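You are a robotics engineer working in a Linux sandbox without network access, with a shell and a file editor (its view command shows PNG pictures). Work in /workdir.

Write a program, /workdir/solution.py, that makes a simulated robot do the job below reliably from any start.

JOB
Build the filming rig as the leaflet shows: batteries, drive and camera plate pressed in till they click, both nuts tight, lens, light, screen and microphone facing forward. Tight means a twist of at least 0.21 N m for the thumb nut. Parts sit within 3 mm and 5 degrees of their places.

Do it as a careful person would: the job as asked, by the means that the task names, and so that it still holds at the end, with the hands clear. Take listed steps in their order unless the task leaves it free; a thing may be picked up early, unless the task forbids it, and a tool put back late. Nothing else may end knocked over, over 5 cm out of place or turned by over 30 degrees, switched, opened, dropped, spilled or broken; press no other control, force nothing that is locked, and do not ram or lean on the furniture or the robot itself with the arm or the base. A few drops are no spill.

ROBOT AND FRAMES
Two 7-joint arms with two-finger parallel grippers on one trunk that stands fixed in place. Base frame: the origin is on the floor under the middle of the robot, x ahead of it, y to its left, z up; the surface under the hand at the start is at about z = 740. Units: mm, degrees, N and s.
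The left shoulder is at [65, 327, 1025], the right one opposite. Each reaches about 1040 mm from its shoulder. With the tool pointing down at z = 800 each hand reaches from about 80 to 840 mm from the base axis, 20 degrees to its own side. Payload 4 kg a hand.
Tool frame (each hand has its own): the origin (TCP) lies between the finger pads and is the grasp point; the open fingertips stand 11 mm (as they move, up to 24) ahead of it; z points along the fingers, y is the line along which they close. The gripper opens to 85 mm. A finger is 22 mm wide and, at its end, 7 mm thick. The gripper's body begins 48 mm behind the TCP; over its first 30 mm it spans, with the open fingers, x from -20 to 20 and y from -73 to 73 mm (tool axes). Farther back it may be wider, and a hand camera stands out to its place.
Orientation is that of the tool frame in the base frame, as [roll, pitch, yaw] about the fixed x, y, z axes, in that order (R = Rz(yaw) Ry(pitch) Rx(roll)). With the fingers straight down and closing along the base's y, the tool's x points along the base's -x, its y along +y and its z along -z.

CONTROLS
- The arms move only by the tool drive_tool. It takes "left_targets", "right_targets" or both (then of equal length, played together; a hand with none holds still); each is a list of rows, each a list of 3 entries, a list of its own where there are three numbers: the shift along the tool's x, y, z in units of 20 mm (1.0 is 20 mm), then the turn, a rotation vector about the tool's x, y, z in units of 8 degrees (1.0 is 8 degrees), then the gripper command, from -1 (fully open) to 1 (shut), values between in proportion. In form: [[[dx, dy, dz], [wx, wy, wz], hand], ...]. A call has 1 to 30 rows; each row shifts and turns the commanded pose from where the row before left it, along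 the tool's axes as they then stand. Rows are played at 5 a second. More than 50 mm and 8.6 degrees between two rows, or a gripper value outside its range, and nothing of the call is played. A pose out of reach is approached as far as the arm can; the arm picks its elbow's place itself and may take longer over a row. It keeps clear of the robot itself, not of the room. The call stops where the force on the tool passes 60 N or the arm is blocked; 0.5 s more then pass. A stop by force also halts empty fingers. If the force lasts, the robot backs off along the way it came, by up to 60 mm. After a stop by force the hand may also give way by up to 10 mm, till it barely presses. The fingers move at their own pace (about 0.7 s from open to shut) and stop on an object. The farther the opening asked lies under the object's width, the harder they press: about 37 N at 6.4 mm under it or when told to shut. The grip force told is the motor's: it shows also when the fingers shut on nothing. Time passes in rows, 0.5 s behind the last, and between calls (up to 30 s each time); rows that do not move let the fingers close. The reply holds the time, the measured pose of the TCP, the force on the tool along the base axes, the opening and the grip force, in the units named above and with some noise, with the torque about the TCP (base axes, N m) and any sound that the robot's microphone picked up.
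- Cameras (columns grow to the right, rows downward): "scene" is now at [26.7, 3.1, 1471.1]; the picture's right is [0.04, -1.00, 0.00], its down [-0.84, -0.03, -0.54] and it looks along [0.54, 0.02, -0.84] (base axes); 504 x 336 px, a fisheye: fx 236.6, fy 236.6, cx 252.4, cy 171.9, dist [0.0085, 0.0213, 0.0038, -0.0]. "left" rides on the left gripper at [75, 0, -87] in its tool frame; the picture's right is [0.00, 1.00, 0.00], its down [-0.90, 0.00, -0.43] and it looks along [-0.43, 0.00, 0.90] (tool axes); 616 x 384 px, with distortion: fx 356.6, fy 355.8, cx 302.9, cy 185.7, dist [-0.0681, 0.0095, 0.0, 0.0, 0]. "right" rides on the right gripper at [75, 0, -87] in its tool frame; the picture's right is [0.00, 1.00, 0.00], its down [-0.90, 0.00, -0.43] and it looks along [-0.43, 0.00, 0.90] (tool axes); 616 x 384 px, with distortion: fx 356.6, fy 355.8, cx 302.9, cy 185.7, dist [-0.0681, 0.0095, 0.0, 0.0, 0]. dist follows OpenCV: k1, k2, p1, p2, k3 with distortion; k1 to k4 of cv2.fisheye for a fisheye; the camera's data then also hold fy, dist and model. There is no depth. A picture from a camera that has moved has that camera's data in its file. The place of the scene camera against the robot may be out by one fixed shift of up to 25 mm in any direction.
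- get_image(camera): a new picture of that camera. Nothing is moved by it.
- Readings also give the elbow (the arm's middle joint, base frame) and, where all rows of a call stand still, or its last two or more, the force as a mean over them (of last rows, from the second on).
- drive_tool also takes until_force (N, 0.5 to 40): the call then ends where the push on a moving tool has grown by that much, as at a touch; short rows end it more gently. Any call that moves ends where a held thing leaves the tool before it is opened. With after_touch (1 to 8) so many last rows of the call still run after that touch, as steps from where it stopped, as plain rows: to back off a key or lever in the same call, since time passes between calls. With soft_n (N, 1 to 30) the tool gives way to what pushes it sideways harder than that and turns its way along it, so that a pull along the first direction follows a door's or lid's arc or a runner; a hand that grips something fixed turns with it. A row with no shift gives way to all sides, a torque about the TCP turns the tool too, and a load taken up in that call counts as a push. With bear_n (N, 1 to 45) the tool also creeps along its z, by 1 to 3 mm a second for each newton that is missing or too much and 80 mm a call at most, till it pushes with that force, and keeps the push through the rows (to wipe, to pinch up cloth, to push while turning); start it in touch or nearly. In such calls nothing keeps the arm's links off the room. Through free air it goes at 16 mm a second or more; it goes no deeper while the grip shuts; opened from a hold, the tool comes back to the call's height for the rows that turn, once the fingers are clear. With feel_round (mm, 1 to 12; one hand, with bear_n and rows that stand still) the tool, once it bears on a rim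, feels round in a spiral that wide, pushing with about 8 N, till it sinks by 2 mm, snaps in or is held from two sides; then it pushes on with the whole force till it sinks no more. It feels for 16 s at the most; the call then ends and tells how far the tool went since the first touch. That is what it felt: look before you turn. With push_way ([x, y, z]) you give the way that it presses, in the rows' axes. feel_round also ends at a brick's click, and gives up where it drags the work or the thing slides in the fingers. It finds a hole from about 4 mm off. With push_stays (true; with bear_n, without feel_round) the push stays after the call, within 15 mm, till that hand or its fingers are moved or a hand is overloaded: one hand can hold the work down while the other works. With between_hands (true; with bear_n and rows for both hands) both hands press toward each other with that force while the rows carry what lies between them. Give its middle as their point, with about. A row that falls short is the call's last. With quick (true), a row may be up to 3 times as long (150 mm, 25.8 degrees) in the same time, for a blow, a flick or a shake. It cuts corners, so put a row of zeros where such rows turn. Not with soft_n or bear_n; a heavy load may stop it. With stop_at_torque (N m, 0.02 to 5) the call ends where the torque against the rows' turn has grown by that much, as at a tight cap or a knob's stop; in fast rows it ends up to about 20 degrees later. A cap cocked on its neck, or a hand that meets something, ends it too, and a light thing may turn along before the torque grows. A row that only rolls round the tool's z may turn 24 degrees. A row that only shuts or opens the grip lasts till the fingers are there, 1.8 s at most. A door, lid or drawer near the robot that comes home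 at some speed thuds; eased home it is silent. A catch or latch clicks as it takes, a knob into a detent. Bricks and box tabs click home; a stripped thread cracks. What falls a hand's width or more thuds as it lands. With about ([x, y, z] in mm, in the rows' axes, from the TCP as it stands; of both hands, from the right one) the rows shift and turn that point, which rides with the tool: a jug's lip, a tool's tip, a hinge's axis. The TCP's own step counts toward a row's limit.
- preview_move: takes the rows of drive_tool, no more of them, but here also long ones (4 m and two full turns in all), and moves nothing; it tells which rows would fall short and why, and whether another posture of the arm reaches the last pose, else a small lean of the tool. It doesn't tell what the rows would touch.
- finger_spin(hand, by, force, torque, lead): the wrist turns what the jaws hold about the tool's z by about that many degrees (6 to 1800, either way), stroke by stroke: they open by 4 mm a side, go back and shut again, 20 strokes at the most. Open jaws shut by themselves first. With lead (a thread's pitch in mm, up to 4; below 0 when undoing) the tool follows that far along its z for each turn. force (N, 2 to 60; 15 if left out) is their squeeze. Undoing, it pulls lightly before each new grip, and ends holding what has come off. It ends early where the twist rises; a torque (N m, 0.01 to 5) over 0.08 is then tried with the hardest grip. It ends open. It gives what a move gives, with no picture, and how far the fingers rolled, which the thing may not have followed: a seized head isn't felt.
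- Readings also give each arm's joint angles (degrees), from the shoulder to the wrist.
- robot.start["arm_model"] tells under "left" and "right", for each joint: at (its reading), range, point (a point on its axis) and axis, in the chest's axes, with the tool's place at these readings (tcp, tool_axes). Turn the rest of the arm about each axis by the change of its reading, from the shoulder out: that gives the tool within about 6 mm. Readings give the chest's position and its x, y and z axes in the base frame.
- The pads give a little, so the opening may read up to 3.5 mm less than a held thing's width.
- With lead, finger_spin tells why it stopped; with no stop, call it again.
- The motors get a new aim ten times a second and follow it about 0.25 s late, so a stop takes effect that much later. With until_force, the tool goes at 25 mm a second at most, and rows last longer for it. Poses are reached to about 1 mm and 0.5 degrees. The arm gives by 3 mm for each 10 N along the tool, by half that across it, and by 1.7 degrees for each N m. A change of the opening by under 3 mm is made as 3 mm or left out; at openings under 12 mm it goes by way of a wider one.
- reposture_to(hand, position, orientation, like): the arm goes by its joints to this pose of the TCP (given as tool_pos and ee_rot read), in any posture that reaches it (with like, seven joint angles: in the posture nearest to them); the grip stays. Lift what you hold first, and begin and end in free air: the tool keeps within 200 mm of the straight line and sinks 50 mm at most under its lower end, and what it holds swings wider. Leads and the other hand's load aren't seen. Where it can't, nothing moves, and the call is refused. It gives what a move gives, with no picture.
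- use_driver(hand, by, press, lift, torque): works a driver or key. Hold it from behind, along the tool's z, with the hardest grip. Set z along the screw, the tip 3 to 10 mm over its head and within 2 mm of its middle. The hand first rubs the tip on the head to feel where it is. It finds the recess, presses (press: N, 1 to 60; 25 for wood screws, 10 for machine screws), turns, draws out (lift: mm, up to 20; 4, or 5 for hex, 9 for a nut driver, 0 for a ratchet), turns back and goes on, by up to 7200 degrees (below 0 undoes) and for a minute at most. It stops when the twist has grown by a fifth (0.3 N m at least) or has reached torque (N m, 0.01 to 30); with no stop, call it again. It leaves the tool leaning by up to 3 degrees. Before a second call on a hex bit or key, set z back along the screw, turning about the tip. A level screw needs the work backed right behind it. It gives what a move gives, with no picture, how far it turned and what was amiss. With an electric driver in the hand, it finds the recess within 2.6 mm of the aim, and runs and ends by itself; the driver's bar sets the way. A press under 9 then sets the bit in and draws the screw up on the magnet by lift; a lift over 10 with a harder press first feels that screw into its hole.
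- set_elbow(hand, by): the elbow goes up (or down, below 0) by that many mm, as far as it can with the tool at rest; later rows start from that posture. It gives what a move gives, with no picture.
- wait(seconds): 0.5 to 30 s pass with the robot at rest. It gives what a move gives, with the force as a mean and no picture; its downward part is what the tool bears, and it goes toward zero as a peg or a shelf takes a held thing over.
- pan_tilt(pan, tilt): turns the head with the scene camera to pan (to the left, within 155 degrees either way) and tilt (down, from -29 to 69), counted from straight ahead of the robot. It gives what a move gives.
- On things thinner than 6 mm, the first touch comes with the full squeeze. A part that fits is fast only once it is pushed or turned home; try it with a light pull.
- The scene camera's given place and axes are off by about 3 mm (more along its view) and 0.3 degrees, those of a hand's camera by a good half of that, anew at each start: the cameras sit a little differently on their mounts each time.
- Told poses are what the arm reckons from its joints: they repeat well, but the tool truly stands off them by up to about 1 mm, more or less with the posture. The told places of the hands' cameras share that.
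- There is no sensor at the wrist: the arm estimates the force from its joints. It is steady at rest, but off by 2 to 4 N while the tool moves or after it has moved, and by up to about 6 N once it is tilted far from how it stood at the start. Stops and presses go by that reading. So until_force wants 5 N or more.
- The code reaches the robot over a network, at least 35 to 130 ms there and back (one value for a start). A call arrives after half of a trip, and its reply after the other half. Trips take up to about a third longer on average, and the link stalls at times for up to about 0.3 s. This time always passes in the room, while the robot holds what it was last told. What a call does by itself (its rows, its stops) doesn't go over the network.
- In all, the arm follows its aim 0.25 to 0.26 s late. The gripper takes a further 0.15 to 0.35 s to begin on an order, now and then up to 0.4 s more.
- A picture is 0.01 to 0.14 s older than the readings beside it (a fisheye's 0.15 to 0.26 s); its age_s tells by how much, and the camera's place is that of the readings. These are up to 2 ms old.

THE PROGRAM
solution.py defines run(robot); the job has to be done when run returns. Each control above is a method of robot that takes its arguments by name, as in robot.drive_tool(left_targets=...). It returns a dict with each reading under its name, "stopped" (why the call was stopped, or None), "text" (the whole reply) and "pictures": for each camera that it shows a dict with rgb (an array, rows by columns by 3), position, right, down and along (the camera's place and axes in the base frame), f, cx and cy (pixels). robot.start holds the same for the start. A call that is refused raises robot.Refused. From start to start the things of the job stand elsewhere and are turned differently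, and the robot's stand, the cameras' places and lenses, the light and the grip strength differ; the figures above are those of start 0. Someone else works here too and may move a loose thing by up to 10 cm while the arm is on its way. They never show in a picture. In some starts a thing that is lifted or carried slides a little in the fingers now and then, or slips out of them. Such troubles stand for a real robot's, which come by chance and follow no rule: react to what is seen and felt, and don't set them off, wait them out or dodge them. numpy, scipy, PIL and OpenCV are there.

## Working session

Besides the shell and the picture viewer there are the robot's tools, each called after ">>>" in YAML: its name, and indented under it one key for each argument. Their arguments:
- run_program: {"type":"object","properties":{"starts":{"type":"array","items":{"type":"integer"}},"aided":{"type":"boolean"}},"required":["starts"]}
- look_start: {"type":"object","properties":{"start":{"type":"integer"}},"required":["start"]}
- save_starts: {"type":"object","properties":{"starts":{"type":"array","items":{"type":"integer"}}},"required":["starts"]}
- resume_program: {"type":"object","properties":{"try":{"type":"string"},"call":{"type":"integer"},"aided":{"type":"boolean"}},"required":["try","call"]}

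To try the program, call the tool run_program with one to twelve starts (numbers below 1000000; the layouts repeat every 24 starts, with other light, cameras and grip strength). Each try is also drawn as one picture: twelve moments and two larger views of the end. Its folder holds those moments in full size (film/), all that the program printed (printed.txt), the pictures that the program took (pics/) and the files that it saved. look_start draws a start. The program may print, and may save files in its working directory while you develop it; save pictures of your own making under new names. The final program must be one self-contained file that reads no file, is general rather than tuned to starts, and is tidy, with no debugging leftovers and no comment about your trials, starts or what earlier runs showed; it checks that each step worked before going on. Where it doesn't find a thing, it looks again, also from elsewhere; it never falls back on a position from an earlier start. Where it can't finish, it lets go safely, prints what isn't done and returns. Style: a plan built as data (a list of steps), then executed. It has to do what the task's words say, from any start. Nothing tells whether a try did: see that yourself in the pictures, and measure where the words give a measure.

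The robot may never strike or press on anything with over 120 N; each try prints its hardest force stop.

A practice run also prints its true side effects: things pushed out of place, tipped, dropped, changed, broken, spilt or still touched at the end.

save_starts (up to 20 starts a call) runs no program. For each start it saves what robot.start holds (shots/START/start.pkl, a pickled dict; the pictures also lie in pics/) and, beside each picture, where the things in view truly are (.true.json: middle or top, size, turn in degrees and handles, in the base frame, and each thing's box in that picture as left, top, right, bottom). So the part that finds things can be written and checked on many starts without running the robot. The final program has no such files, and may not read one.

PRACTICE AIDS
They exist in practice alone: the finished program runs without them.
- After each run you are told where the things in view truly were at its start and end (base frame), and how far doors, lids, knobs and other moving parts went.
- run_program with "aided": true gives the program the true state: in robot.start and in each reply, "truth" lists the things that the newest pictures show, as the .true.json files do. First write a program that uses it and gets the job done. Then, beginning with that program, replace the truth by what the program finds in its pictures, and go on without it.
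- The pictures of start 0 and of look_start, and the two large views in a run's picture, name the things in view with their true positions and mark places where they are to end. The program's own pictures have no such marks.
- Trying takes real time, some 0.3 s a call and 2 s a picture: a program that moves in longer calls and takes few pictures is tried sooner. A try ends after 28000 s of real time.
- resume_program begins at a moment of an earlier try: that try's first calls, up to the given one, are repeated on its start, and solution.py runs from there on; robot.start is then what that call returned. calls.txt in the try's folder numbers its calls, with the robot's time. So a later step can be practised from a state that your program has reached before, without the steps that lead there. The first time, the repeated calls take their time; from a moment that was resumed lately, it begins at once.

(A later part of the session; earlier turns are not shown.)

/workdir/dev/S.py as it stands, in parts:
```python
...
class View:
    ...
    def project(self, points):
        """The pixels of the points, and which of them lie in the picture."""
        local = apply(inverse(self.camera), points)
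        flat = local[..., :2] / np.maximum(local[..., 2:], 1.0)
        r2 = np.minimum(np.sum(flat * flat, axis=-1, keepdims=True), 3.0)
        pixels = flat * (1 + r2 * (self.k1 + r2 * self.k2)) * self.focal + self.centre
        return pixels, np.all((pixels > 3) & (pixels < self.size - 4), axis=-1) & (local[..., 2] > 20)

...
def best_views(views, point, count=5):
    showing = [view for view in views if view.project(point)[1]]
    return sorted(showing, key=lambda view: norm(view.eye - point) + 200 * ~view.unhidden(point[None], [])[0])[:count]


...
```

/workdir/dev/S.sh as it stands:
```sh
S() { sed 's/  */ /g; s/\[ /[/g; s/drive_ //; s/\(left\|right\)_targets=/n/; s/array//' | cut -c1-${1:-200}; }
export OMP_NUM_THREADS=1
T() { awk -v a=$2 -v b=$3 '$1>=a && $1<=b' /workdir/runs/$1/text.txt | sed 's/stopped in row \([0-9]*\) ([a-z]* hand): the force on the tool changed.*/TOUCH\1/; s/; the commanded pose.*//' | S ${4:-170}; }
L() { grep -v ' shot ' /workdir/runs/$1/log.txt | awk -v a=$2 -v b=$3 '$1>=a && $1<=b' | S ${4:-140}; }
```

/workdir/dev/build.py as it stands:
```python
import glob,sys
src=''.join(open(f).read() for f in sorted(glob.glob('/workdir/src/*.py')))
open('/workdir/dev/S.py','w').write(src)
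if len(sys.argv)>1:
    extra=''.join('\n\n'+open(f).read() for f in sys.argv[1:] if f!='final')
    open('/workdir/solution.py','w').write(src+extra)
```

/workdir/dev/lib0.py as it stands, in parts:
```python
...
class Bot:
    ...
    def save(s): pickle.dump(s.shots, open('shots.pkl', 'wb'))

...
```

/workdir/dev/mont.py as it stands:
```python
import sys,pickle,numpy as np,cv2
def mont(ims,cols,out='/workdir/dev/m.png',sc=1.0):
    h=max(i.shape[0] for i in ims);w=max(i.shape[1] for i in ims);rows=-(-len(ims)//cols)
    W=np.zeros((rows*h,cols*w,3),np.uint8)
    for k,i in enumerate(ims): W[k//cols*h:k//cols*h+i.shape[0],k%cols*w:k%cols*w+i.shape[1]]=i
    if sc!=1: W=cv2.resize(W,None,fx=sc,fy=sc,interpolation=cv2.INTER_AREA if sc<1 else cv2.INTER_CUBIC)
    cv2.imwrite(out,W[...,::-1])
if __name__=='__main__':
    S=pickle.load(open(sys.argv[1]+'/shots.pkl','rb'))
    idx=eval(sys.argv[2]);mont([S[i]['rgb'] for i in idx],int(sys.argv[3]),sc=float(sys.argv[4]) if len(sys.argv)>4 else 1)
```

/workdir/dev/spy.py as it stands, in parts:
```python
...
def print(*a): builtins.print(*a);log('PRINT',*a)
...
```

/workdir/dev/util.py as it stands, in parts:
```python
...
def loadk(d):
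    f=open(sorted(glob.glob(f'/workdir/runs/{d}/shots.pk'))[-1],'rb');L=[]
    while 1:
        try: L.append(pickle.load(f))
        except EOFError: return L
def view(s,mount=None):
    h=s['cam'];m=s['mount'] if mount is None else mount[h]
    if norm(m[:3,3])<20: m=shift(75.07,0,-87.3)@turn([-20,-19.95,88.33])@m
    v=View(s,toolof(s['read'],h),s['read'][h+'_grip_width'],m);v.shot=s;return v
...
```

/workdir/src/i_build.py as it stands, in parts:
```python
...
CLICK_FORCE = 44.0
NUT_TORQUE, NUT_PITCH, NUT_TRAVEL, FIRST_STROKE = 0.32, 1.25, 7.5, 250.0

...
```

```bash
cd /workdir; . dev/S.sh; sed -i 's/= 0.32, 1.25, 7.5, 250.0/= 0.38, 1.25, 7.5, 250.0/' src/i_build.py; grep -i 'receiver' runs/015_start64/log.txt | S 150 | head -70; cat dev/util.py
```

```text
64 146s seek receiver 0.69 (([595.1, 157.2, 775.9]), 0) err [0.1 0.2 -0.1] yaw 0.3 tilt 0.0/0 6s
401 688s seek receiver 0.26 (([648.9, 158.3, 776.4]), 179) err [11.9 0.3 10.4] yaw 177.2 tilt 178.9/90 4s
401 688s seek receiver 0.26 (([648.9, 158.3, 776.4]), 179) err [11.9 0.3 10.4] yaw 177.2 tilt 178.9/90 17s
580 1035s seek receiver 0.28 (([783.8, -129.5, 767.7]), 0) err [146.8 -287.5 1.7] yaw -91.9 tilt 0.0/90 4s
580 1035s seek receiver 0.34 (([299.8, -241.7, 905.5]), 0) err [-337.2 -399.7 139.5] yaw 125.0 tilt 0.0/90 18s
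691 1490s STEP stand the receiver in its shoe
691 1490s plan receiver 6 2.2 right (18, 0.0, 0, 0, 1, 34) 0.1s
702 1514s judge receiver 0.07 [293. -247.4 914.6] 0 err [-344. -405.4 148.6] yaw 134.4 tilt 0.0/90
702 1514s PRINT stand the receiver in its shoe: the receiver is not where it was
746 1575s seek receiver 0.3 (([845.7, -516.2, 776.4]), 0) err [208.7 -674.2 10.4] yaw -123.8 tilt 0.0/90 4s
746 1575s seek receiver 0.34 (([779.7, -437.1, 921.7]), 0) err [142.7 -595.1 155.7] yaw -117.2 tilt 0.0/90 21s
746 1575s plan receiver 6 inf None None 0.3s
746 1575s plan receiver 288 130.9 right (36, 4, 15, 15, 111, 52) 0.1s
758 1623s judge receiver 0.26 [782.3 -442.3 918.8] 0 err [145.3 -600.3 152.8] yaw -108.9 tilt 0.0/90
758 1623s plan receiver 6 inf None None 0.2s
758 1623s plan receiver 288 139.4 right (36, 4, 30, 30, 107, 52) 0.1s
778 1664s judge receiver 0.01 [777.8 -443.3 896.8] 0 err [140.8 -601.3 130.8] yaw -85.5 tilt 0.0/90
778 1664s PRINT stand the receiver in its shoe: the receiver is not where it was
822 1728s seek receiver 0.31 (([803.1, -611.8, 769.2]), 10) err [166.1 -769.8 3.2] yaw -98.1 tilt 10.1/90 4s
822 1728s seek receiver 0.26 (([803.9, -611.8, 767.4]), 73) err [166.9 -769.8 1.4] yaw 101.7 tilt 73.1/90 18s
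822 1728s plan receiver 6 inf None None 0.2s
822 1728s plan receiver 288 146.5 right (36, 4, 15, 24, 126, 52) 0.1s
841 1795s judge receiver 0.04 [803.5 -611.4 757.5] 12 err [166.5 -769.4 -8.5] yaw -91.5 tilt 11.8/90
841 1795s PRINT stand the receiver in its shoe: the receiver is not where it was
885 1862s seek receiver 0.32 (([801.1, -641.6, 766.7]), 10) err [164.1 -799.6 0.7] yaw -99.6 tilt 9.5/90 4s
885 1862s seek receiver 0.35 (([393.8, -623.9, 929.4]), 0) err [-243.2 -781.9 163.4] yaw 91.6 tilt 0.0/90 17s
885 1862s plan receiver 6 1.5 right (18, 0.0, 0, 0, 0, 34) 0.0s
896 1906s judge receiver 0.0 [394.5 -620.7 922. ] 19 err [-242.5 -778.7 156. ] yaw 90.2 tilt 19.2/90
896 1906s PRINT stand the receiver in its shoe: the receiver is not where it was
940 1960s seek receiver 0.41 (([637.8, 158.5, 766.5]), 89) err [0.8 0.5 0.5] yaw 46.1 tilt 89.3/90 5s
940 1960s plan receiver 6 inf None None 0.1s
940 1960s plan receiver 288 154.5 left (18, 0.0, 90, 1, 4, 34) 0.1s
953 1999s judge receiver 0.47 [637. 158.1 765.7] 90 err [-0. 0.1 -0.3] yaw 76.0 tilt 90.0/90
959 2009s DROP receiver
962 2013s PRINT stand the receiver in its shoe: dropped
1007 2074s seek receiver 0.29 (([661.3, 159.3, 776.8]), 179) err [12.3 0.3 10.8] yaw -179.7 tilt 179.1/90 5s
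1007 2074s seek receiver 0.29 (([661.3, 159.3, 776.8]), 179) err [12.3 0.3 10.8] yaw -179.7 tilt 179.1/90 19s
1007 2074s plan receiver 6 inf None None 0.0s
1007 2074s plan receiver 288 680.0 right (18, 22.0, 135, 44, 81, 34) 1.3s
1021 2126s judge receiver 0.31 [661.4 159.2 779. ] 178 err [12.4 0.2 13. ] yaw -178.8 tilt 178.3/90
1034 2147s held receiver 0.6 0.62 [-0.2 0.1 -0.3] [-0. 0.1 0. ] err [9.1 -9.6 -12.6] yaw -112.6 tilt 90.0/178
1037 2155s FAILED stand the receiver in its shoe Setback('the receiver could not be brought to its seat')
1134 2300s seek receiver 0.31 (([782.8, -134.5, 779. ]), 0) err [287.8 -292.5 3. ] yaw 139.6 tilt 0.0/180 4s
1134 2300s seek receiver 0.25 (([495.1, 158.5, 775.5]), 179) err [0.1 0.5 -0.5] yaw 0.3 tilt 178.8/180 16s
1239 2499s seek receiver 0.35 (([494.8, 158.5, 775.4]), 180) err [-0.2 0.5 -0.6] yaw -0.8 tilt 179.6/180 5s
1239 2499s seek receiver 0.35 (([494.8, 158.5, 775.4]), 180) err [-0.2 0.5 -0.6] yaw -0.8 tilt 179.6/180 19s
1313 2626s seek receiver 0.34 (([495. , 158.2, 775. ]), 179) err [0. 0.2 -1. ] yaw -0.2 tilt 179.1/180 5s
1313 2626s seek receiver 0.34 (([495. , 158.2, 775. ]), 179) err [0. 0.2 -1. ] yaw -0.2 tilt 179.1/180 18s
1387 2753s seek receiver 0.24 (([494.9, 158.4, 775.6]), 179) err [-0.1 0.4 -0.4] yaw -0.1 tilt 178.8/180 4s
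1387 2753s seek receiver 0.24 (([494.9, 158.4, 775.6]), 179) err [-0.1 0.4 -0.4] yaw -0.1 tilt 178.8/180 16s
import sys,pickle,glob,time
sys.path.insert(0,'/workdir/dev')
from S import *
from mont import mont
np.set_printoptions(precision=2,suppress=True,linewidth=170)
def toolof(r,h):
    T=shift(*r[h+'_tool_pos']);T[:3,:3]=Rotation.from_euler('xyz',r[h+'_ee_rot'],degrees=True).as_matrix();return T
def mkview(s,mount=None):
    h=s['cam'];v=View(s,toolof(s['read'],h),s['read'][h+'_grip_width'],mount[h] if mount else np.eye(4));v.shot=s;return v
def load(d): return pickle.load(open(sorted(glob.glob(f'/workdir/runs/{d}/shots.pkl'))[-1],'rb'))
def ortho(v,pose,xr,yr,z,res):
    gx,gy=np.meshgrid(np.arange(*xr,res),np.arange(yr[1],yr[0],-res))
    px,_=v.project(apply(pose,np.dstack([gx,gy,gx*0+z])))
    return cv2.remap(v.rgb,px.astype(np.float32),None,cv2.INTER_CUBIC)
def draw(v,items,size=400,crop=True,gam=0.8,others=(),sc=1):
    P=[]
    for sh,po in items:
        t=Tracing(v,sh,po,others,1);P.append(v.project(t.world)[0])
    A=np.vstack(P) if P else np.zeros((0,2))
    if crop and len(A):
        c=(A.max(0)+A.min(0))/2;r=(A.max(0)-A.min(0)).max()/2+10;k=size/2/r;o=size/2-k*c;dim=(size,size)
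    elif crop: k=size/616;o=np.zeros(2);dim=(size,size)
    else: k=sc;o=np.zeros(2);dim=(int(616*sc),int(384*sc))
    im=cv2.warpAffine(v.rgb,np.array([[k,0,o[0]],[0,k,o[1]]],float),dim,flags=cv2.INTER_CUBIC)
    im=(255*(im/255.)**gam).astype(np.uint8)
    for p in A*k+o: cv2.circle(im,(int(p[0]*16),int(p[1]*16)),14,(255,0,255) if not crop else (255,255,0),-1,cv2.LINE_AA,4)
    return im
KN={'rig base':BASE,'rig battery':BATTERY,'video drive':DRIVE,'camera plate':PLATE,'video camera':CAMERA,'wooden grip':GRIP,'top bar':BAR,'thumb nut':NUT,'video light':LIGHT,'sound receiver':RECEIVER,'microphone cradle':CRADLE,'warm filter':FILTER,'microphone':MICROPHONE}
def truepose(t): return shift(*t['centre'])@turn(Z*t['yaw'])@shift(*-KN[t['name']].shape.middle)
def loadk(d):
    f=open(sorted(glob.glob(f'/workdir/runs/{d}/shots.pk'))[-1],'rb');L=[]
    while 1:
        try: L.append(pickle.load(f))
        except EOFError: return L
def view(s,mount=None):
    h=s['cam'];m=s['mount'] if mount is None else mount[h]
    if norm(m[:3,3])<20: m=shift(75.07,0,-87.3)@turn([-20,-19.95,88.33])@m
    v=View(s,toolof(s['read'],h),s['read'][h+'_grip_width'],m);v.shot=s;return v
def bench(s):
    b=Bench(*s['board']);b.stands=np.zeros((0,3))
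    for p,(n,P,r,g) in zip(b.parts,s['parts']): p.pose=p.first_pose=P;p.in_rig=r;p.grasp=g and Grasp(*g)
    return b
def resurvey(S):
    V=[view(s) for s in S if 'survey' in s['where']][:20];b=Bench();b.find_board(V);b.find_rig(V)
    for h in SIDES: calibrate([v for v in V if v.shot['cam']==h],*b.base.body)
    b.move_rig(b.fit_rig(best_views(V,b.base.pose[:3,3],6))[1]);b.take_stock(V);return b,V
def lean(T): return None if T is None else round(angle_between(T[:3,2],-Z))
def dry(b):
    B=Builder.__new__(Builder);B.bench=b;got=[];B.take=got.append
    for st in PLAN:
        for k in range(4):
            t0=time.time()
            try: so=B.fetch(st,STOPOVER_COST*(1+3*k))
            except Setback as e: print('FAIL',e);return
            t=got[-1];r=Planner(b,t.part).reach(t.hand,so or B.target(st),t.grasp);P=r.tool@inverse(t.grasp.tool)
            if so or t.cost>75 or t.grasp.cost>20: print('  ',st.kind.name,t.hand[0],'cost',round(t.cost),'w',t.grasp.width,'g',t.grasp.cost,'pick',lean(t.pick.tool),round(t.pick.cost),'place',lean(r.tool),round(r.cost),('STOP',P[:3,3].round(),round(st.kind.tilt(P))) if so else round(B.height_over_seat(st,P)),f'{time.time()-t0:.0f}s')
            t.part.pose=P
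            if not so: t.part.pose=B.seat(st);t.part.in_rig=True;break
def loadb(k):
    P,bo,h,st=pickle.load(open(f'/tmp/b{k}.pkl','rb'));b=Bench(bo,h);b.stands=st
    for p,q in zip(b.parts,P): p.pose=p.first_pose=q
    return b
def at(S,n): return min(S,key=lambda s:abs(s['n']-n))
def held(s):
    b=bench(s);p=[p for p in b.parts if p.grasp][0];return b,p
def part(b,K): return [p for p in b.parts if p.kind is K and not p.in_rig][0]
def good(s,tol=3.5):
    "bench of a shot, and the parts whose believed pose agrees with the truth"
    b=bench(s);G=[];tool=toolof(s['read'],s['cam'])
    for p in b.parts:
        if p.pose is None: continue
        if p.grasp: p.pose=tool@inverse(p.grasp.tool)
        m=apply(p.pose,p.kind.shape.middle)
        if any(KN.get(t['name']) is p.kind and norm(m-t['centre'])<tol for t in s['truth'] or []): G.append(p)
    return b,G
```

```bash
cd /workdir; cat src/c_parts.py src/d_sight.py
```

```text
# ------------------------------------------------------------------------------- parts
# A part's frame has z up and its front toward -y, as it sits in the finished rig.

@dataclass
class Pinch:
    """A place to grip: the line the fingers close along, a point on it, the width there.

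    depths tells how far the fingertips may reach past the point, the safest hold first.
    """
    closing: np.ndarray
    point: tuple
    width: float
    depths: tuple
    cost: float = 0.0


@dataclass
class Grasp:
    """The tool's pose in a part's frame, the width between the fingers, and how the part looks once it is held."""
    tool: np.ndarray
    width: float
    cost: float = 0.0
    appearance: Shape = None


@dataclass(eq=False)
class Kind:
    """A kind of part. panel is the log of how much brighter than its body the screen or lamp on its front is."""
    name: str
    shape: Shape
    pinches: list
    reversible: bool = False
    round_about: np.ndarray = None
    either_way_up: bool = False
    panel: float = 0.0

    @cached_property
    def symmetries(self):
        """The half turns that leave the part looking and working the same."""
        turns = [0 * Z] + [180 * Z] * self.reversible + [180 * Y] * self.either_way_up
        turns += [180 * X] * (self.reversible and self.either_way_up)
        return [self.turned(vector) for vector in turns]

    @cached_property
    def equivalents(self):
        """The symmetries, with a round part's turns about its axis added in small steps."""
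        spins = [0 * Z] if self.round_about is None else np.outer(range(0, 360, 15), self.round_about)
        return np.array([same @ self.turned(spin) for same in self.symmetries for spin in spins])

    @cached_property
    def flips(self):
        """The half turns that do make a difference."""
        flips = [self.turned(180 * axis) for axis in (X, Y, Z)]
        return [flip for flip in flips if np.abs(self.equivalents - flip).max(axis=(1, 2)).min() > 0.1]

    def pinch_holds(self, facing):
        """The (fingertips' pose, width, cost) of each pinch at each depth."""
        for pinch in self.pinches:
            frame = shift(*pinch.point) @ turn(swing(Y, pinch.closing)) @ facing
            for rank, depth in enumerate(pinch.depths):
                yield frame @ shift(z=depth), pinch.width, pinch.cost + 22 * rank

    def corner_holds(self, facing):
        """The same for the nearest corner of a box-shaped body, by which it can be turned over."""
        body = self.shape.solids[0]
        depth = np.clip(2 * body.half - 2, 1.5 * body.half, 22)
        for closing, (share, cost) in itertools.product((X, Y, Z), ((1.0, 70), (0.65, 100))):
            frame, width = turn(swing(Y, closing)) @ facing, 2 * body.half @ closing
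            offset = np.sign(frame[:3, 2].round(3)) * (share * depth - body.half - 11 * np.abs(frame[:3, 0]))
            if body.axis is None and body.half.min() > 5 and width < 73 and norm(offset) < 50:
                yield placed(body.middle + offset, frame), width, cost

    @cached_property
    def grasps(self):
        """Every hold, at each pitch and either way round, that leaves room for the hand."""
        grasps = []
        for facing in itertools.starmap(pointing_down, itertools.product((0, 180), range(0, 360, 15))):
            for tips, width, cost in (*self.pinch_holds(facing), *self.corner_holds(facing)):
                tool = tips @ shift(z=-fingertip(width))
                points = apply(inverse(tool), self.shape.points)
                if all(hand_shape(round(width + play)).distance(points).min() > 1 for play in (4, 12)):
                    grasps.append(Grasp(tool, width, cost))
        return grasps

    def turned(self, vector):
        middle = self.shape.solids[0].middle if self.round_about is None else self.shape.middle
        return shift(*middle) @ turn(vector) @ shift(*-middle)

    def nearest(self, pose, other):
        """Of the poses that are the same as pose for this part, the one turned most like other."""
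        poses = pose @ self.equivalents
        return poses[np.argmax(np.sum(poses[:, :3, :3] * other[:3, :3], axis=(1, 2)))]

    def tilt(self, pose):
        """How far the part is from standing as it does in the rig."""
        if self.round_about is Y:
            return abs(90 - angle_between(pose[:3, 1], Z))
        return min(angle_between((pose @ same)[:3, 2], Z) for same in self.symmetries)

    @cached_property
    def rests(self):
        """The distinct ways the part can lie on a table, its upright one first."""
        if not self.pinches or self.round_about is Y:
            return [np.eye(4)]
        hull = ConvexHull(np.vstack(self.shape.hulls))
        a, b, c = hull.points[hull.simplices].transpose(1, 0, 2)
        normals, areas = hull.equations[:, :3], norm(np.cross(b - a, c - a))
        areas = (normals @ normals.T > 0.985) @ areas
        downs = [-Z]
        for down in normals[np.argsort(-areas)][:np.sum(areas > (0.2 if self.round_about is None else 0.05) * areas.max())]:
            images = np.array([s[:3, :3] @ d for s in self.symmetries for d in downs])
            axis = self.round_about
            gaps = norm(images - down) if axis is None else np.abs((images - down) @ axis)
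            if gaps.min() > 0.25:
                downs.append(down)
        return [turn(swing(down, -Z) if down[2] < 0.999 else 180 * X) for down in downs]


@dataclass(eq=False)
class Part:
    """One thing of the kit. It has no pose while it is not found."""
    kind: Kind
    pose: np.ndarray = None
    first_pose: np.ndarray = None
    grasp: Grasp = None
    in_rig: bool = False

    @property
    def body(self):
        return self.kind.shape, self.pose


def socket(x, y, width, depth, z):
    return [box(around(x, width), around(y, depth), z, 'grey'),
            box(around(x, width - 5), around(y, depth - 5), (z[1], z[1]), 'grey', facing=Z)]


def both_sides(near, far):
    return (-far, -near), (near, far)


def foot(y=0.0):
    return box(14.2, around(y, 14.2), (0, 23), 'metal', 1)


BASE = Kind(
    'base',
    Shape('plain', 7.0, [
        box(270, 150, (2, 16), 'dark', 1),
        *socket(-95, 46, 64.2, 44.2, (16, 24)), *socket(-15, 46, 64.2, 44.2, (16, 24)),
        *socket(85, 50, 58.2, 20.2, (16, 29)), *socket(0, -20, 58.2, 46.2, (16, 21)),
        *(post(x, -20, (-0.9, 133.5), 7.7, 'metal', 3) for x in (-110, 110))]),
    [])
BATTERY = Kind(
    'battery',
    Shape('cell', 4.0, [
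        box(56, 36, (0, 26), 'grey', 1.2), box(28.2, 35.6, (26, 26), 'green', facing=Z),
        *(box(28.2, (18 * s, 18 * s), (7, 25.8), 'green', facing=s * Y) for s in (-1, 1))]),
    [*(Pinch(Y, (x, 0, 19), 36, (9, 5), 2 * abs(x)) for x in (0, -13, 13)),
     Pinch(X, (0, 0, 19), 56, (9, 5), 4), Pinch(Z, (0, 0, 13), 26, (8, 0), 20)],
    reversible=True)
DRIVE = Kind(
    'drive',
    Shape('blue', 4.0, [box(50, 12, (0, 60), 'blue', 2.2)]),
    [Pinch(Y, (0, 0, 40), 12, (16, 10)), Pinch(X, (0, 0, 42), 50, (16, 8, 3, -2), 15)],
    reversible=True, either_way_up=True)
PLATE = Kind(
    'camera plate',
    Shape('red', 4.0, [
        box(50, 38, (0, 14), 'red', 1), *(post(x, 0, (10, 20.5), 3.6, 'metal', 1.5) for x in (-15, 15))]),
    [Pinch(Y, (0, 0, 9), 38, (8, 6, 4, 2)), Pinch(X, (0, 0, 9), 50, (8, 6, 4, 2), 4),
     Pinch(Z, (0, 0, 7), 14, (8, 0), 20)],
    reversible=True)
CAMERA = Kind(
    'camera',
    Shape('plain', 5.0, [
        box(112, 45, (0, 68), 'dark', 1.5), barrel(0, (-58.5, -20), 35, 48, 'dark', 2.5),
        post(38, 0, (66, 72.5), 19.5, 'dark', 0.5), post(-40, 1.5, (66, 73), 16, 'dark', 0.5),
        post(-22, 1.8, (66, 73), 8.3, 'metal', 0.5)]),
    [*(Pinch(Y, (x, 0, 52), 45, (18, 10)) for x in (-39, 39)),
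     Pinch(X, (0, -40, 35), 48, (12,), 40), Pinch(Z, (0, 4, 34), 68, (14, 6), 40)])
GRIP = Kind(
    'wooden grip',
    Shape('brown', 4.5, [
        post(0, 0, (0, 100), 30.3, 'brown'), post(0, 0, (4, 96), 33, 'brown', 0.5),
        post(0, 0, (100, 100), 8.7, 'metal', facing=Z), post(0, 0, (0, 0), 10, 'metal', facing=-Z)]),
    [Pinch(Y, (0, 0, 80), 33, (18, 12, 6))],
    round_about=Z, either_way_up=True)
BAR = Kind(
    'top bar',
    Shape('plain', 5.0, [
        box(256, 36, (0, 8), 'grey'), *(s for x in (-60, 0, 60) for s in socket(x, 0, 22.1, 22.1, (8, 21))),
        *(post(x, 0, (z, z), 8.4, 'metal', facing=up) for x in (-110, 110) for z, up in ((8, Z), (0, -Z)))]),
    [*(Pinch(Y, (x, 0, 4), 36, (13, 10, 7, 5, 3), abs(x)) for x in (0, -30, 30, -80, 80)),
     *(Pinch(closing, (0, 0, 15), 22, (6, 3, 0, -3), 40) for closing in (X, Y)),
     *(Pinch(Z, (x, y, 4), 8, (8,), 70) for x in (-30, 30) for y in (-8, 8))],
    reversible=True)
NUT = Kind(
    'thumb nut',
    Shape('red', 2.5, [
        post(0, 0, (0, 14), 28.3, 'red', 2), post(0, 0, (14, 14), 8.1, 'metal', facing=Z),
        post(0, 0, (0, 0), 8.5, 'metal', facing=-Z)]),
    [Pinch(Y, (0, 0, 7), 29, (6, 4.5, 3, 1, -2.2))],
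    round_about=Z, either_way_up=True)
LIGHT = Kind(
    'light',
    Shape('plain', 4.0, [
        box(72, 18, (20, 70.5), 'dark', 1), foot(-2.5), box(70, (-17, -8), (20, 25.5), 'dark'),
        box(64, (-9, -9), (25, 66.5), 'white', facing=-Y),
        *(box(x, (-16.7, -8), (20, 72), 'dark') for x in both_sides(33.7, 36)),
        *(box(x, (-16.7, -14.6), (20, 72), 'dark') for x in both_sides(28.1, 36))]),
    [Pinch(Y, (0, 0, 52), 18, (18, 10)), Pinch(X, (0, -3, 52), 72, (16, 8, 3), 15)],
    panel=0.6)
RECEIVER = Kind(
    'receiver',
    Shape('plain', 3.0, [
        box(36, 18, (22, 56), 'white', 1.8), foot(), box(26, (-9, -9), (34, 51), 'screen', facing=-Y)]),
    [Pinch(Y, (0, 0, 40), 18, (16, 10)), Pinch(X, (0, 0, 42), 36, (16, 8, 3, 0), 4)],
    panel=-0.9)
CRADLE = Kind(
    'cradle',
    Shape('red', 3.0, [
        box(29.7, 44.6, (21.6, 25.6), 'red', 0.7), foot(),
        *(box(29.7, y, (23, 29.6), 'red') for y in both_sides(16.4, 22.3)),
        *(box(x, y, (23, 45), 'red') for x in both_sides(10.4, 14.85) for y in both_sides(16.4, 22.3))]),
    [Pinch(Y, (0, 0, 26), 44.6, (11, 8, 5)), Pinch(X, (0, 0, 24), 29.7, (14, 9, 6, 3), 8)],
    reversible=True)
FILTER = Kind(
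    'filter',
    Shape('orange', 4.0, [box(64, 3, (0, 62), 'orange', 0.3)]),
    [Pinch(Y, (0, 0, 50), 3, (12, 3)), Pinch(X, (0, 0, 48), 64, (8, 0.7, -1.9, -5.2), 40)],
    reversible=True, either_way_up=True)
MICROPHONE = Kind(
    'microphone',
    Shape('plain', 4.0, [
        barrel(0, (-40, 64.5), 0, 19.5, 'dark', 1.5), barrel(0, 30, 0, 24, 'grey', 0.5),
        barrel(0, (-63.5, -40), 0, 26.2, 'grey', 6), barrel(0, (-52, -27.5), 0, 26.2, 'grey', 1)]),
    [Pinch(X, (0, 0, 0), 24, (12, 9, 6)), Pinch(X, (0, 30, 0), 19.5, (11, 8, 5), 60),
     Pinch(X, (0, -38, 0), 26, (12, 8), 80)],
    round_about=Y)

# The most distinct parts come first, so that they can be ruled out when the rest is sought.
KIT = (BASE, DRIVE, FILTER, GRIP, GRIP, PLATE, CRADLE, NUT, NUT, CAMERA, BAR, BATTERY, BATTERY,
       MICROPHONE, LIGHT, RECEIVER)


# ------------------------------------------------------------------------------- sight

def ramp(values, low, high):
    return np.clip((values - low) / (high - low), 0, 1)


def colour_maps(rgb):
    """How well each pixel matches each colour, with the green board as the reference."""
    logs = np.log(rgb.astype(np.float32) + 8)
    red, blue, light = logs[..., 0] - logs[..., 1], logs[..., 2] - logs[..., 1], logs.mean(axis=2)
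    board = (red + 0.7 * blue < -0.16) & (red > -0.3) & (red < -0.08) & (blue < 0.02) & (light > 4.4)
    reference = [np.median(c[board]) for c in (red, blue, light)] if board.mean() > 0.02 else (-0.17, -0.08, 5.1)
    red, blue, light = red - reference[0] - 0.19, blue - reference[1] - 0.12, light - reference[2]
    glare = ramp(rgb[..., 1], 205, 240) * ramp(rgb[..., 0], 242, 230)
    muted = ramp(red - blue, 0.24, 0.14) * ramp(blue - red, 0.42, 0.3) * ramp(red, -0.42, -0.32)
    plain = muted * np.maximum(ramp(red + blue - 0.09 * glare, -0.25, -0.17), ramp(light, -0.85, -1.15))
    green = ramp(red + blue, -0.45, -0.6) * ramp(red, -0.22, -0.32)
    warm = ramp(red - blue, 0.12, 0.24) * ramp(red, 0.55, 0.42) * ramp(blue, -0.6, -0.48)
    brown = warm * ramp(red - 0.1 * light, 0.17, 0.24)
    yellow = ramp(-blue - 1.7 * red, 0.1, 0.2) * ramp(blue, -0.2, -0.3) * ramp(red, -0.14, -0.07) * ramp(light, -0.2, 0)
    orange = np.maximum(ramp(red - blue, 0.62, 0.85) * ramp(blue, -0.35, -0.5), yellow)
    return {'plain': plain, 'grey': plain, 'dark': plain * ramp(light, 0.15, -0.15),
            'white': muted * ramp(red, -0.16, -0.11) * ramp(light, -0.8, -0.4),
            'green': green, 'cell': np.maximum(plain, green), 'screen': np.maximum(green, ramp(light, -0.6, -1.0)),
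            'red': ramp(red + 2 * blue, 0.05, 0.25) * ramp(red, 0.15, 0.3), 'brown': brown,
            'orange': orange, 'wood': warm * ramp(light, -0.8, -0.5),
            'blue': ramp(blue - red, 0.35, 0.55) * ramp(blue, 0.08, 0.2),
            'board': ramp(np.hypot(red + 0.19, blue + 0.12), 0.1, 0.06) * ramp(light, -1.1, -0.8)}


class View:
    """A hand camera's picture, with the camera's and the hand's pose."""

    def __init__(self, picture, tool, opening, mount):
        self.camera = tool @ mount
        self.focal = np.array([picture['f'], picture.get('fy', picture['f'])])
        self.centre = np.array([picture['cx'], picture['cy']])
        self.k1, self.k2 = picture.get('dist', (0, 0))[:2]
        self.rgb = np.asarray(picture['rgb'], np.uint8)
        self.size = np.array(self.rgb.shape[1::-1])
        self.smooth = cv2.GaussianBlur(self.rgb.astype(np.float32), (0, 0), 0.7)
        self.tool, self.blockers = tool, [(hand_shape(round(opening), True), tool)]

    @property
    def eye(self):
        return self.camera[:3, 3]

    @cached_property
    def colours(self):
        return {name: np.uint8(255 * match) for name, match in colour_maps(self.smooth).items()}

    def project(self, points):
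        """The pixels of the points, and which of them lie in the picture."""
        local = apply(inverse(self.camera), points)
        flat = local[..., :2] / np.maximum(local[..., 2:], 1.0)
        r2 = np.minimum(np.sum(flat * flat, axis=-1, keepdims=True), 3.0)
        pixels = flat * (1 + r2 * (self.k1 + r2 * self.k2)) * self.focal + self.centre
        return pixels, np.all((pixels > 3) & (pixels < self.size - 4), axis=-1) & (local[..., 2] > 20)

    def unhidden(self, points, others):
        """Which points neither the hand nor the other bodies cover. A body is a (shape, pose) pair."""
        clear = np.ones(len(points), bool)
        rays = unit(points - self.eye)
        for shape, pose in [*self.blockers, *others]:
            to_middle = apply(pose, shape.middle) - self.eye
            near = clear & (to_middle @ to_middle - (rays @ to_middle) ** 2 < shape.radius ** 2)
            if near.any():
                back = inverse(pose)
                clear[near] = ~shape.hides(apply(back, points[near]), apply(back, self.eye))
        return clear

    def cover(self, bodies):
        """The mask of the pixels on which these bodies are seen."""
        mask = np.zeros(self.rgb.shape[:2], np.uint8)
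        for shape, pose in bodies:
            for corners in shape.hulls:
                pixels, inside = self.project(apply(pose, corners))
                if inside.any() or self.project(apply(pose, corners.mean(axis=0)))[1]:
                    cv2.fillConvexPoly(mask, cv2.convexHull(np.int32(np.clip(pixels.round(), -3000, 3000))), 1)
        return cv2.dilate(mask, np.ones((5, 5))) > 0

    def layers(self, image, origin, cells, step):
        """Yields the image as it falls on each level of a grid, indexed by x and y."""
        lens = np.array([[self.focal[0], 0, self.centre[0]], [0, self.focal[1], self.centre[1]], [0, 0, 1]])
        straight = cv2.undistort(cv2.blur(image, (3, 3)), lens, np.array([self.k1, self.k2, 0, 0]))
        back = inverse(self.camera)
        for level in range(cells[2]):
            plane = lens @ np.column_stack([back[:3, 1] * step, back[:3, 0] * step, apply(back, origin + Z * level * step)])
            yield cv2.warpPerspective(straight, plane, (cells[1], cells[0]), flags=cv2.INTER_LINEAR | cv2.WARP_INVERSE_MAP)

    def edges_near(self, pixels, normals, reach, tint):
        """Along each normal: where the colour changes fastest, how fast, and how much the tint fades there."""
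        steps = np.arange(-np.ceil(reach) - 2, np.ceil(reach) + 2.1, 0.5)
        lines = np.float32(pixels[:, None] + steps[:, None] * normals[:, None])
        aside = np.float32(normals[:, None, ::-1] * [1.2, -1.2])
        profile = sum(cv2.remap(self.smooth, lines + k * aside, None, cv2.INTER_CUBIC, borderMode=cv2.BORDER_REPLICATE)
                      for k in (-1, 0, 1)) / 3
        tinted = cv2.remap(self.colours[tint], lines, None, cv2.INTER_LINEAR, borderMode=cv2.BORDER_REPLICATE) / 255
        slope = norm(profile[:, 4:-2] - profile[:, 2:-4])
        before, here, after = slope[:, :-2], slope[:, 1:-1], slope[:, 2:]
        peak = (here > before) & (here >= after) & (here > 2.5)
        fine = 0.25 * (after - before) / np.maximum(2 * here - before - after, 1e-6)
        return steps[4:-4] + peak * fine, peak * here, np.maximum(tinted[:, :-8] - tinted[:, 8:], 0)


class Tracing:
    """A model's outline in one view, with the picture's edges that lie near it."""

    def __init__(self, view, shape, pose, others, reach):
        points, along, outward, rim, index = shape.outline(apply(inverse(pose), view.eye))
        world = apply(pose, points)
        pixels, keep = view.project(world)
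        keep[keep] = view.unhidden(world[keep], others)
        slopes = (view.project(world[:, None] + 0.1 * np.eye(3))[0] - pixels[:, None]) * 10
        tangents, outward = (np.einsum('nji,nj->ni', slopes, v @ pose[:3, :3].T) for v in (along, outward))
        scale = view.focal[0] / norm(world - view.eye)
        length = np.minimum(norm(tangents) / scale, 1)
        normals = unit(tangents[:, ::-1] * [1, -1])
        normals[np.sum(normals * outward, axis=1) < 0] *= -1
        keep &= length > 0.15
        self.view, self.world, self.rim, self.index = view, world[keep], rim[keep], index[keep]
        self.scale, self.weight = scale[keep], length[keep] * np.where(self.rim, 1.0, 0.5)
        self.slope = np.einsum('ni,nji->nj', normals[keep], slopes[keep])
        if keep.any():
            reach = max(3, reach * self.scale.max())
            self.offsets, strengths, fade = view.edges_near(pixels[keep], normals[keep], reach, shape.tint)
            fitting = np.where(self.rim[:, None], (fade + 0.1) / (fade.max(axis=1, keepdims=True) + 0.1), 1 - 0.5 * fade)
            self.strengths = strengths * fitting ** 2

    def match(self, move, tolerance):
        """For each outline point after a small move: pixels to the likeliest edge, and trust in it."""
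        gaps = self.offsets - np.sum((apply(move, self.world) - self.world) * self.slope, axis=1)[:, None]
        sigma = np.maximum(tolerance * self.scale, 0.7)[:, None]
        nearness = np.exp(-0.5 * (gaps / sigma) ** 2)
        best = np.arange(len(gaps)), np.argmax(np.sqrt(self.strengths) * nearness, axis=1)
        return gaps[best], nearness[best] * self.strengths[best] / (self.strengths[best] + 8.0)


def trace(views, bodies, others, reach):
    tracings = (Tracing(view, *body, [*others, *bodies[:k], *bodies[k + 1:]], reach)
                for view in views for k, body in enumerate(bodies))
    return [t for t in tracings if len(t.world) > 3]


def as_seen(view, shape, pose):
    """A copy of a shape with its edges just where a view shows them, less those that it fails to show."""
    seen, kept = copy.copy(shape), np.ones(len(shape.edges[0]), bool)
    points = shape.edges[0].copy()
    for tracing in trace([view], [(shape, pose)], (), 3):
        gaps, trust = tracing.match(np.eye(4), 1.2)
        points[tracing.index] += (gaps / norm(tracing.slope) ** 2)[:, None] * tracing.slope @ pose[:3, :3]
        kept[tracing.index] = trust > 0.3
    seen.edges = [column[kept] for column in (points, *shape.edges[1:])]
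    return seen


def nudge(step, pivot):
    return shift(*(pivot + step[:3])) @ turn(step[3:]) @ shift(*-pivot)


def leverage(slope, arms):
    """Pixels per mm of shift and per degree of turn."""
    return np.hstack([slope, np.radians(np.cross(arms, slope))])


# How far a fit may stray from its first guess, along and about three axes.
FREE = (30, 30, 30, 30, 30, 30)
UPRIGHT = (30, 30, 30, 0.001, 0.001, 30)
STANDING = (30, 30, 0.3, 0.001, 0.001, 30)
LEVEL = (30, 30, 0.001, 0.001, 0.001, 30)
COARSE_TO_FINE = (4, 2, 1, 0.5)


def fit(views, bodies, others=(), freedom=FREE, tolerances=COARSE_TO_FINE, axes=None):
    """Moves bodies as one till their edges lie on the pictures' edges.

    Returns that move and the share of their outline that the pictures bear out.
    """
    if axes is None:
        axes = shift(*apply(bodies[0][1], bodies[0][0].middle))
    pivot, to_world = axes[:3, 3], np.kron(np.eye(2), axes[:3, :3])
    stiffness = to_world @ np.diag(1 / np.square(np.array(freedom, float))) @ to_world.T
    whole, strayed, support = np.eye(4), np.zeros(6), 0.0
    for tolerance in tolerances:
        tracings = trace(views, [(shape, whole @ pose) for shape, pose in bodies], others, 2.5 * tolerance)
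        if not tracings:
            return whole, 0.0
        weight = np.concatenate([t.weight for t in tracings])
        rows = np.vstack([leverage(t.slope, t.world - pivot) for t in tracings])
        move = np.eye(4)
        for _ in range(4):
            gaps, trust = np.hstack([t.match(move, tolerance) for t in tracings])
            weighted = rows.T * (weight * trust / (1 + tolerance) ** 2)
            step = np.linalg.solve(weighted @ rows + stiffness + 0.02 * np.eye(6),
                                   weighted @ gaps - stiffness @ strayed)
            move, strayed = nudge(step, pivot) @ move, strayed + step
        whole, support = move @ whole, weight @ trust / weight.sum()
    return whole, support


def calibrate(views, shape, pose):
    """The camera's true pose on the hand, from views of a standing body from several sides."""
    mount, strayed = inverse(views[0].tool) @ views[0].camera, np.zeros(12)
    stiffness = np.diag(1 / np.square([30, 30, 0.01, 0.01, 0.01, 30, 1.0, 1.0, 1.0, 0.2, 0.2, 0.2]))
    for tolerance in (4, 3, 2, 1.5, 1, 0.7, 0.5, 0.3, 0.3):
        pivot, matrix, pull = apply(pose, shape.middle), stiffness.copy(), -stiffness @ strayed
        for t in trace(views, [(shape, pose)], (), 2.5 * tolerance):
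            axes = t.view.camera[:3, :3]
            rows = np.hstack([leverage(t.slope, t.world - pivot),
                              -leverage(t.slope @ axes, (t.world - t.view.eye) @ axes)])
            gaps, trust = t.match(np.eye(4), tolerance)
            matrix += rows.T * (trust * t.weight) @ rows
            pull += rows.T @ (trust * t.weight * gaps)
        step = np.linalg.solve(matrix, pull)
        pose, mount = nudge(step[:6], pivot) @ pose, mount @ shift(*step[6:9]) @ turn(step[9:])
        strayed += step
        for view in views:
            view.camera = view.tool @ mount
    return mount


def skin_pixels(view, shape, pose, others):
    """Which skin points a view shows, their (rows, columns), and how squarely each faces the camera."""
    world = apply(pose, shape.skin + 0.4 * shape.skin_normals)
    pixels, seen = view.project(world)
    squareness = np.sum(unit(view.eye - world) @ pose[:3, :3] * shape.skin_normals, axis=1)
    seen &= squareness > 0.2
    seen[seen] = view.unhidden(world[seen], [(shape, pose), *others])
    return seen, pixels[seen, ::-1].round().astype(int).T, squareness[seen]


def likeness(views, shape, pose, others=()):
    """How well the pictures' colours agree with the model's, from 0 to 1."""
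    matches = {}
    for view in views:
        seen, pixels, _ = skin_pixels(view, shape, pose, others)
        for colour in set(shape.skin_colours[seen]) - {'metal'}:
            rows, columns = pixels[:, shape.skin_colours[seen] == colour]
            matches.setdefault(colour, []).extend(view.colours[colour][rows, columns] / 255)
    if not matches:
        return 0.0
    return np.average([np.mean(m) for m in matches.values()], weights=[min(len(m), 12) for m in matches.values()])


def panel_vote(view, kind, pose, others):
    """Positive if a view shows a part's screen or lamp where this pose has it, negative if it shows none there."""
    shape = kind.shape
    seen, (rows, columns), squareness = skin_pixels(view, shape, pose, others)
    light, body = np.log(view.smooth[rows, columns, 0] + 8), shape.skin_colours[seen] == shape.solids[0].colour
    panel = ~body & (shape.skin_colours[seen] != 'metal')
    if min(panel.sum(), body.sum()) < 4:
        return 0.0
    contrast = np.percentile((light[panel] - np.median(light[body])) / kind.panel, 65)
    return np.sum(squareness[panel] ** 2) * np.clip(contrast - 0.5, -0.5, 0.5)


def scored(views, shape, pose, others, **options):
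    """Fits one body. Returns how well its edges and colours agree with the pictures, and its pose."""
    move, support = fit(views, [(shape, pose)], others, **options)
    return support * likeness(views, shape, move @ pose, others), move @ pose


def highest(results):
    return max(results, key=lambda result: result[0], default=(0.0, None))
```

```bash
cd /workdir/dev; . ./S.sh; python3 build.py spy.py; cat mont.py; cat > t1.py <<'E'
from util import *
ims=[]
for run,n,c in (('015_start64',580,(637,158,766)),('015_start64',746,(637,158,766)),('015_start56',759,None),('015_start63',564,None),('015_start54',1069,None)):
    S=[s for s in loadk(run) if n-46<s['n']<=n and 'survey' in s['where']]
    K={'64':'sound receiver','56':'sound receiver','63':'video light','54':'microphone cradle'}[run[-2:]]
    t=[t for s in S for t in s['truth'] if t['name']==K][0];print(run,{k:t[k] for k in ('centre','yaw','tilt','size')})
    V=best_views([view(s) for s in S],np.array(t['centre']),4)
    for v in V:
        p=v.project(np.array(t['centre']))[0];k=2.0;o=120-k*p
        ims.append(cv2.warpAffine(v.rgb,np.array([[k,0,o[0]],[0,k,o[1]]]),(240,240),flags=cv2.INTER_CUBIC))
from PIL import Image
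Image.fromarray(np.vstack([np.hstack(ims[i:i+4]) for i in range(0,20,4)])).save('m.png')
E
python3 t1.py
```

```text
import sys,pickle,numpy as np,cv2
def mont(ims,cols,out='/workdir/dev/m.png',sc=1.0):
    h=max(i.shape[0] for i in ims);w=max(i.shape[1] for i in ims);rows=-(-len(ims)//cols)
    W=np.zeros((rows*h,cols*w,3),np.uint8)
    for k,i in enumerate(ims): W[k//cols*h:k//cols*h+i.shape[0],k%cols*w:k%cols*w+i.shape[1]]=i
    if sc!=1: W=cv2.resize(W,None,fx=sc,fy=sc,interpolation=cv2.INTER_AREA if sc<1 else cv2.INTER_CUBIC)
    cv2.imwrite(out,W[...,::-1])
if __name__=='__main__':
    S=pickle.load(open(sys.argv[1]+'/shots.pkl','rb'))
    idx=eval(sys.argv[2]);mont([S[i]['rgb'] for i in idx],int(sys.argv[3]),sc=float(sys.argv[4]) if len(sys.argv)>4 else 1)
015_start64 {'centre': [637.0, 158.0, 766.0], 'yaw': -178.0, 'tilt': 90, 'size': [36.0, 18.0, 56.0]}
015_start64 {'centre': [637.0, 158.0, 766.0], 'yaw': -179.0, 'tilt': 90, 'size': [36.0, 18.0, 56.0]}
015_start56 {'centre': [633.0, -65.0, 757.0], 'yaw': 172.0, 'tilt': 90, 'size': [36.0, 18.0, 56.0]}
015_start63 {'centre': [688.0, -392.0, 784.0], 'yaw': -5.0, 'tilt': 90, 'size': [72.0, 26.0, 72.0]}Traceback (most recent call last):
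  File "/workdir/dev/t1.py", line 6, in <module>
    t=[t for s in S for t in s['truth'] if t['name']==K][0];print(run,{k:t[k] for k in ('centre','yaw','tilt','size')})
      ~~~~~~~~~~~~~~~~~~~~~~~~~~~~~~~~~~~~~~~~~~~~~~~~~~^^^
IndexError: list index out of range
```

View /workdir/dev/m.png

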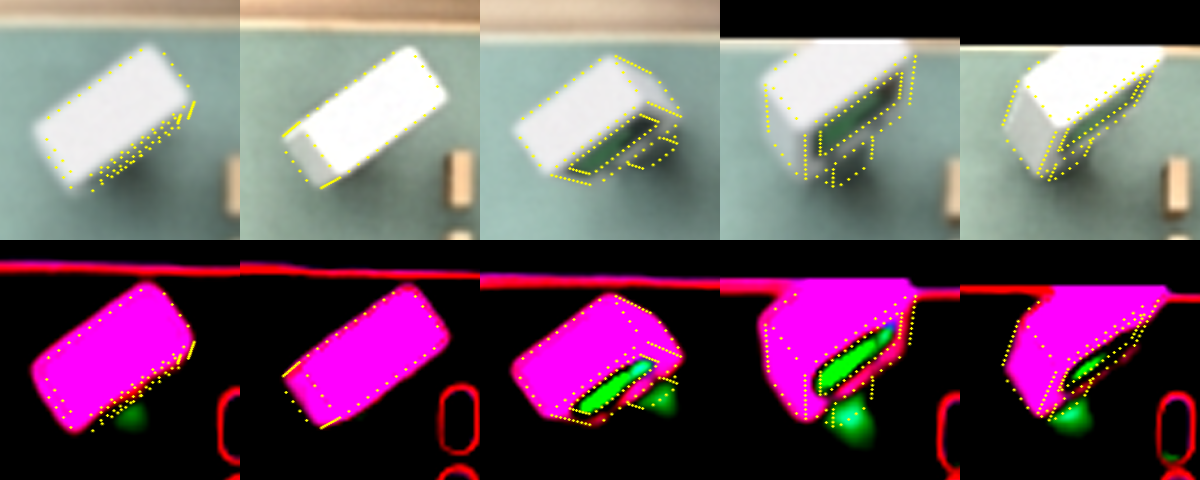

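```bash
cd /workdir/dev; . ./S.sh; sed -i "s/if t\['name'\]==K\]\[0\]/if t['name']==K];t=t[0] if t else dict(centre=(457,-203,762),yaw=0,tilt=0,size=0)/" t1.py; python3 t1.py | tail -1; grep -i cradle ../runs/015_start54/log.txt | S 150 | head -20
```

```text
015_start54 {'centre': (457, -203, 762), 'yaw': 0, 'tilt': 0, 'size': 0}
64 144s seek cradle 0.55 (([468.3, -223.5, 770.4]), 0) err [0.3 0.5 0.4] yaw 0.3 tilt 0.0/0 2s
947 1864s seek cradle 0.46 (([457.2, -202.1, 763.7]), 69) err [0.2 0.9 1.7] yaw 0.2 tilt 69.2/68 2s
1069 2057s STEP stand the cradle in its shoe
1069 2057s plan cradle 6 inf None None 0.6s
1069 2057s plan cradle 192 inf None None 0.6s
1069 2057s PRINT stand the cradle in its shoe: the cradle lies where it cannot be gripped
1112 2146s plan cradle 6 inf None None 0.4s
1112 2146s plan cradle 192 inf None None 0.5s
1112 2146s PRINT stand the cradle in its shoe: the cradle lies where it cannot be gripped
1155 2241s plan cradle 6 inf None None 0.4s
1155 2241s plan cradle 192 inf None None 0.4s
1155 2241s PRINT stand the cradle in its shoe: the cradle lies where it cannot be gripped
1198 2326s plan cradle 6 inf None None 0.4s
1198 2326s plan cradle 192 inf None None 0.5s
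1198 2326s PRINT stand the cradle in its shoe: the cradle lies where it cannot be gripped
1241 2416s plan cradle 6 inf None None 0.3s
1241 2416s plan cradle 192 inf None None 0.4s
1241 2416s PRINT stand the cradle in its shoe: the cradle lies where it cannot be gripped
1284 2510s plan cradle 6 inf None None 0.4s
1284 2510s plan cradle 192 inf None None 0.5sTraceback (most recent call last):
  File "/workdir/dev/t1.py", line 12, in <module>
    Image.fromarray(np.vstack([np.hstack(ims[i:i+4]) for i in range(0,20,4)])).save('m.png')
                               ~~~~~~~~~^^^^^^^^^^^^
    return _nx.concatenate(arrs, 1, dtype=dtype, casting=casting)
           ~~~~~~~~~~~~~~~^^^^^^^^^^^^^^^^^^^^^^^^^^^^^^^^^^^^^^^
ValueError: need at least one array to concatenate
```

View /workdir/dev/m.png

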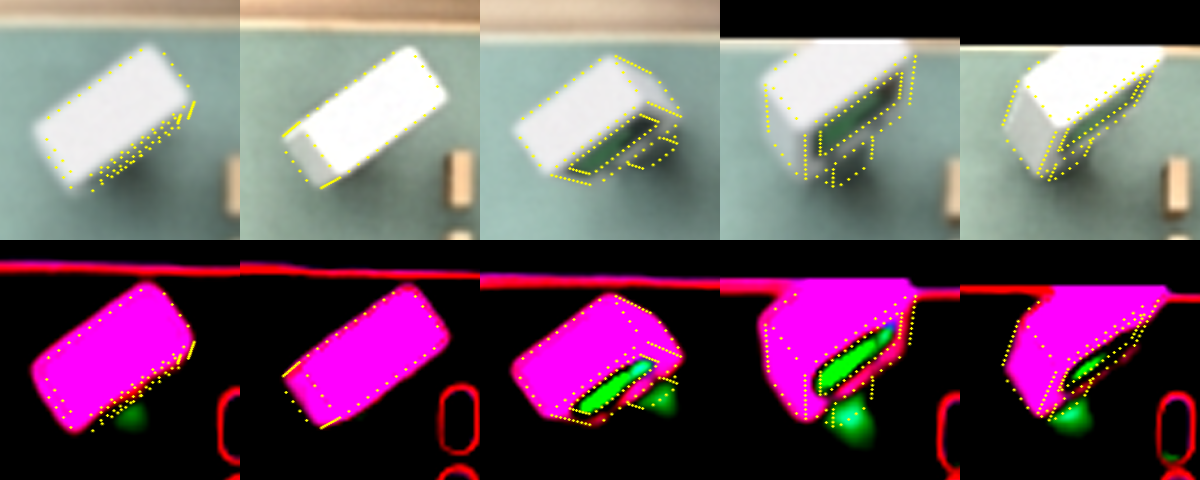

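```bash
cd /workdir/dev; . ./S.sh; sed -i "s/,1069,/,1112,/" t1.py; python3 t1.py | tail -1
```

```text
015_start54 {'centre': [457.0, -203.0, 762.0], 'yaw': -29.0, 'tilt': 68, 'size': [30.0, 45.0, 45.0]}
```

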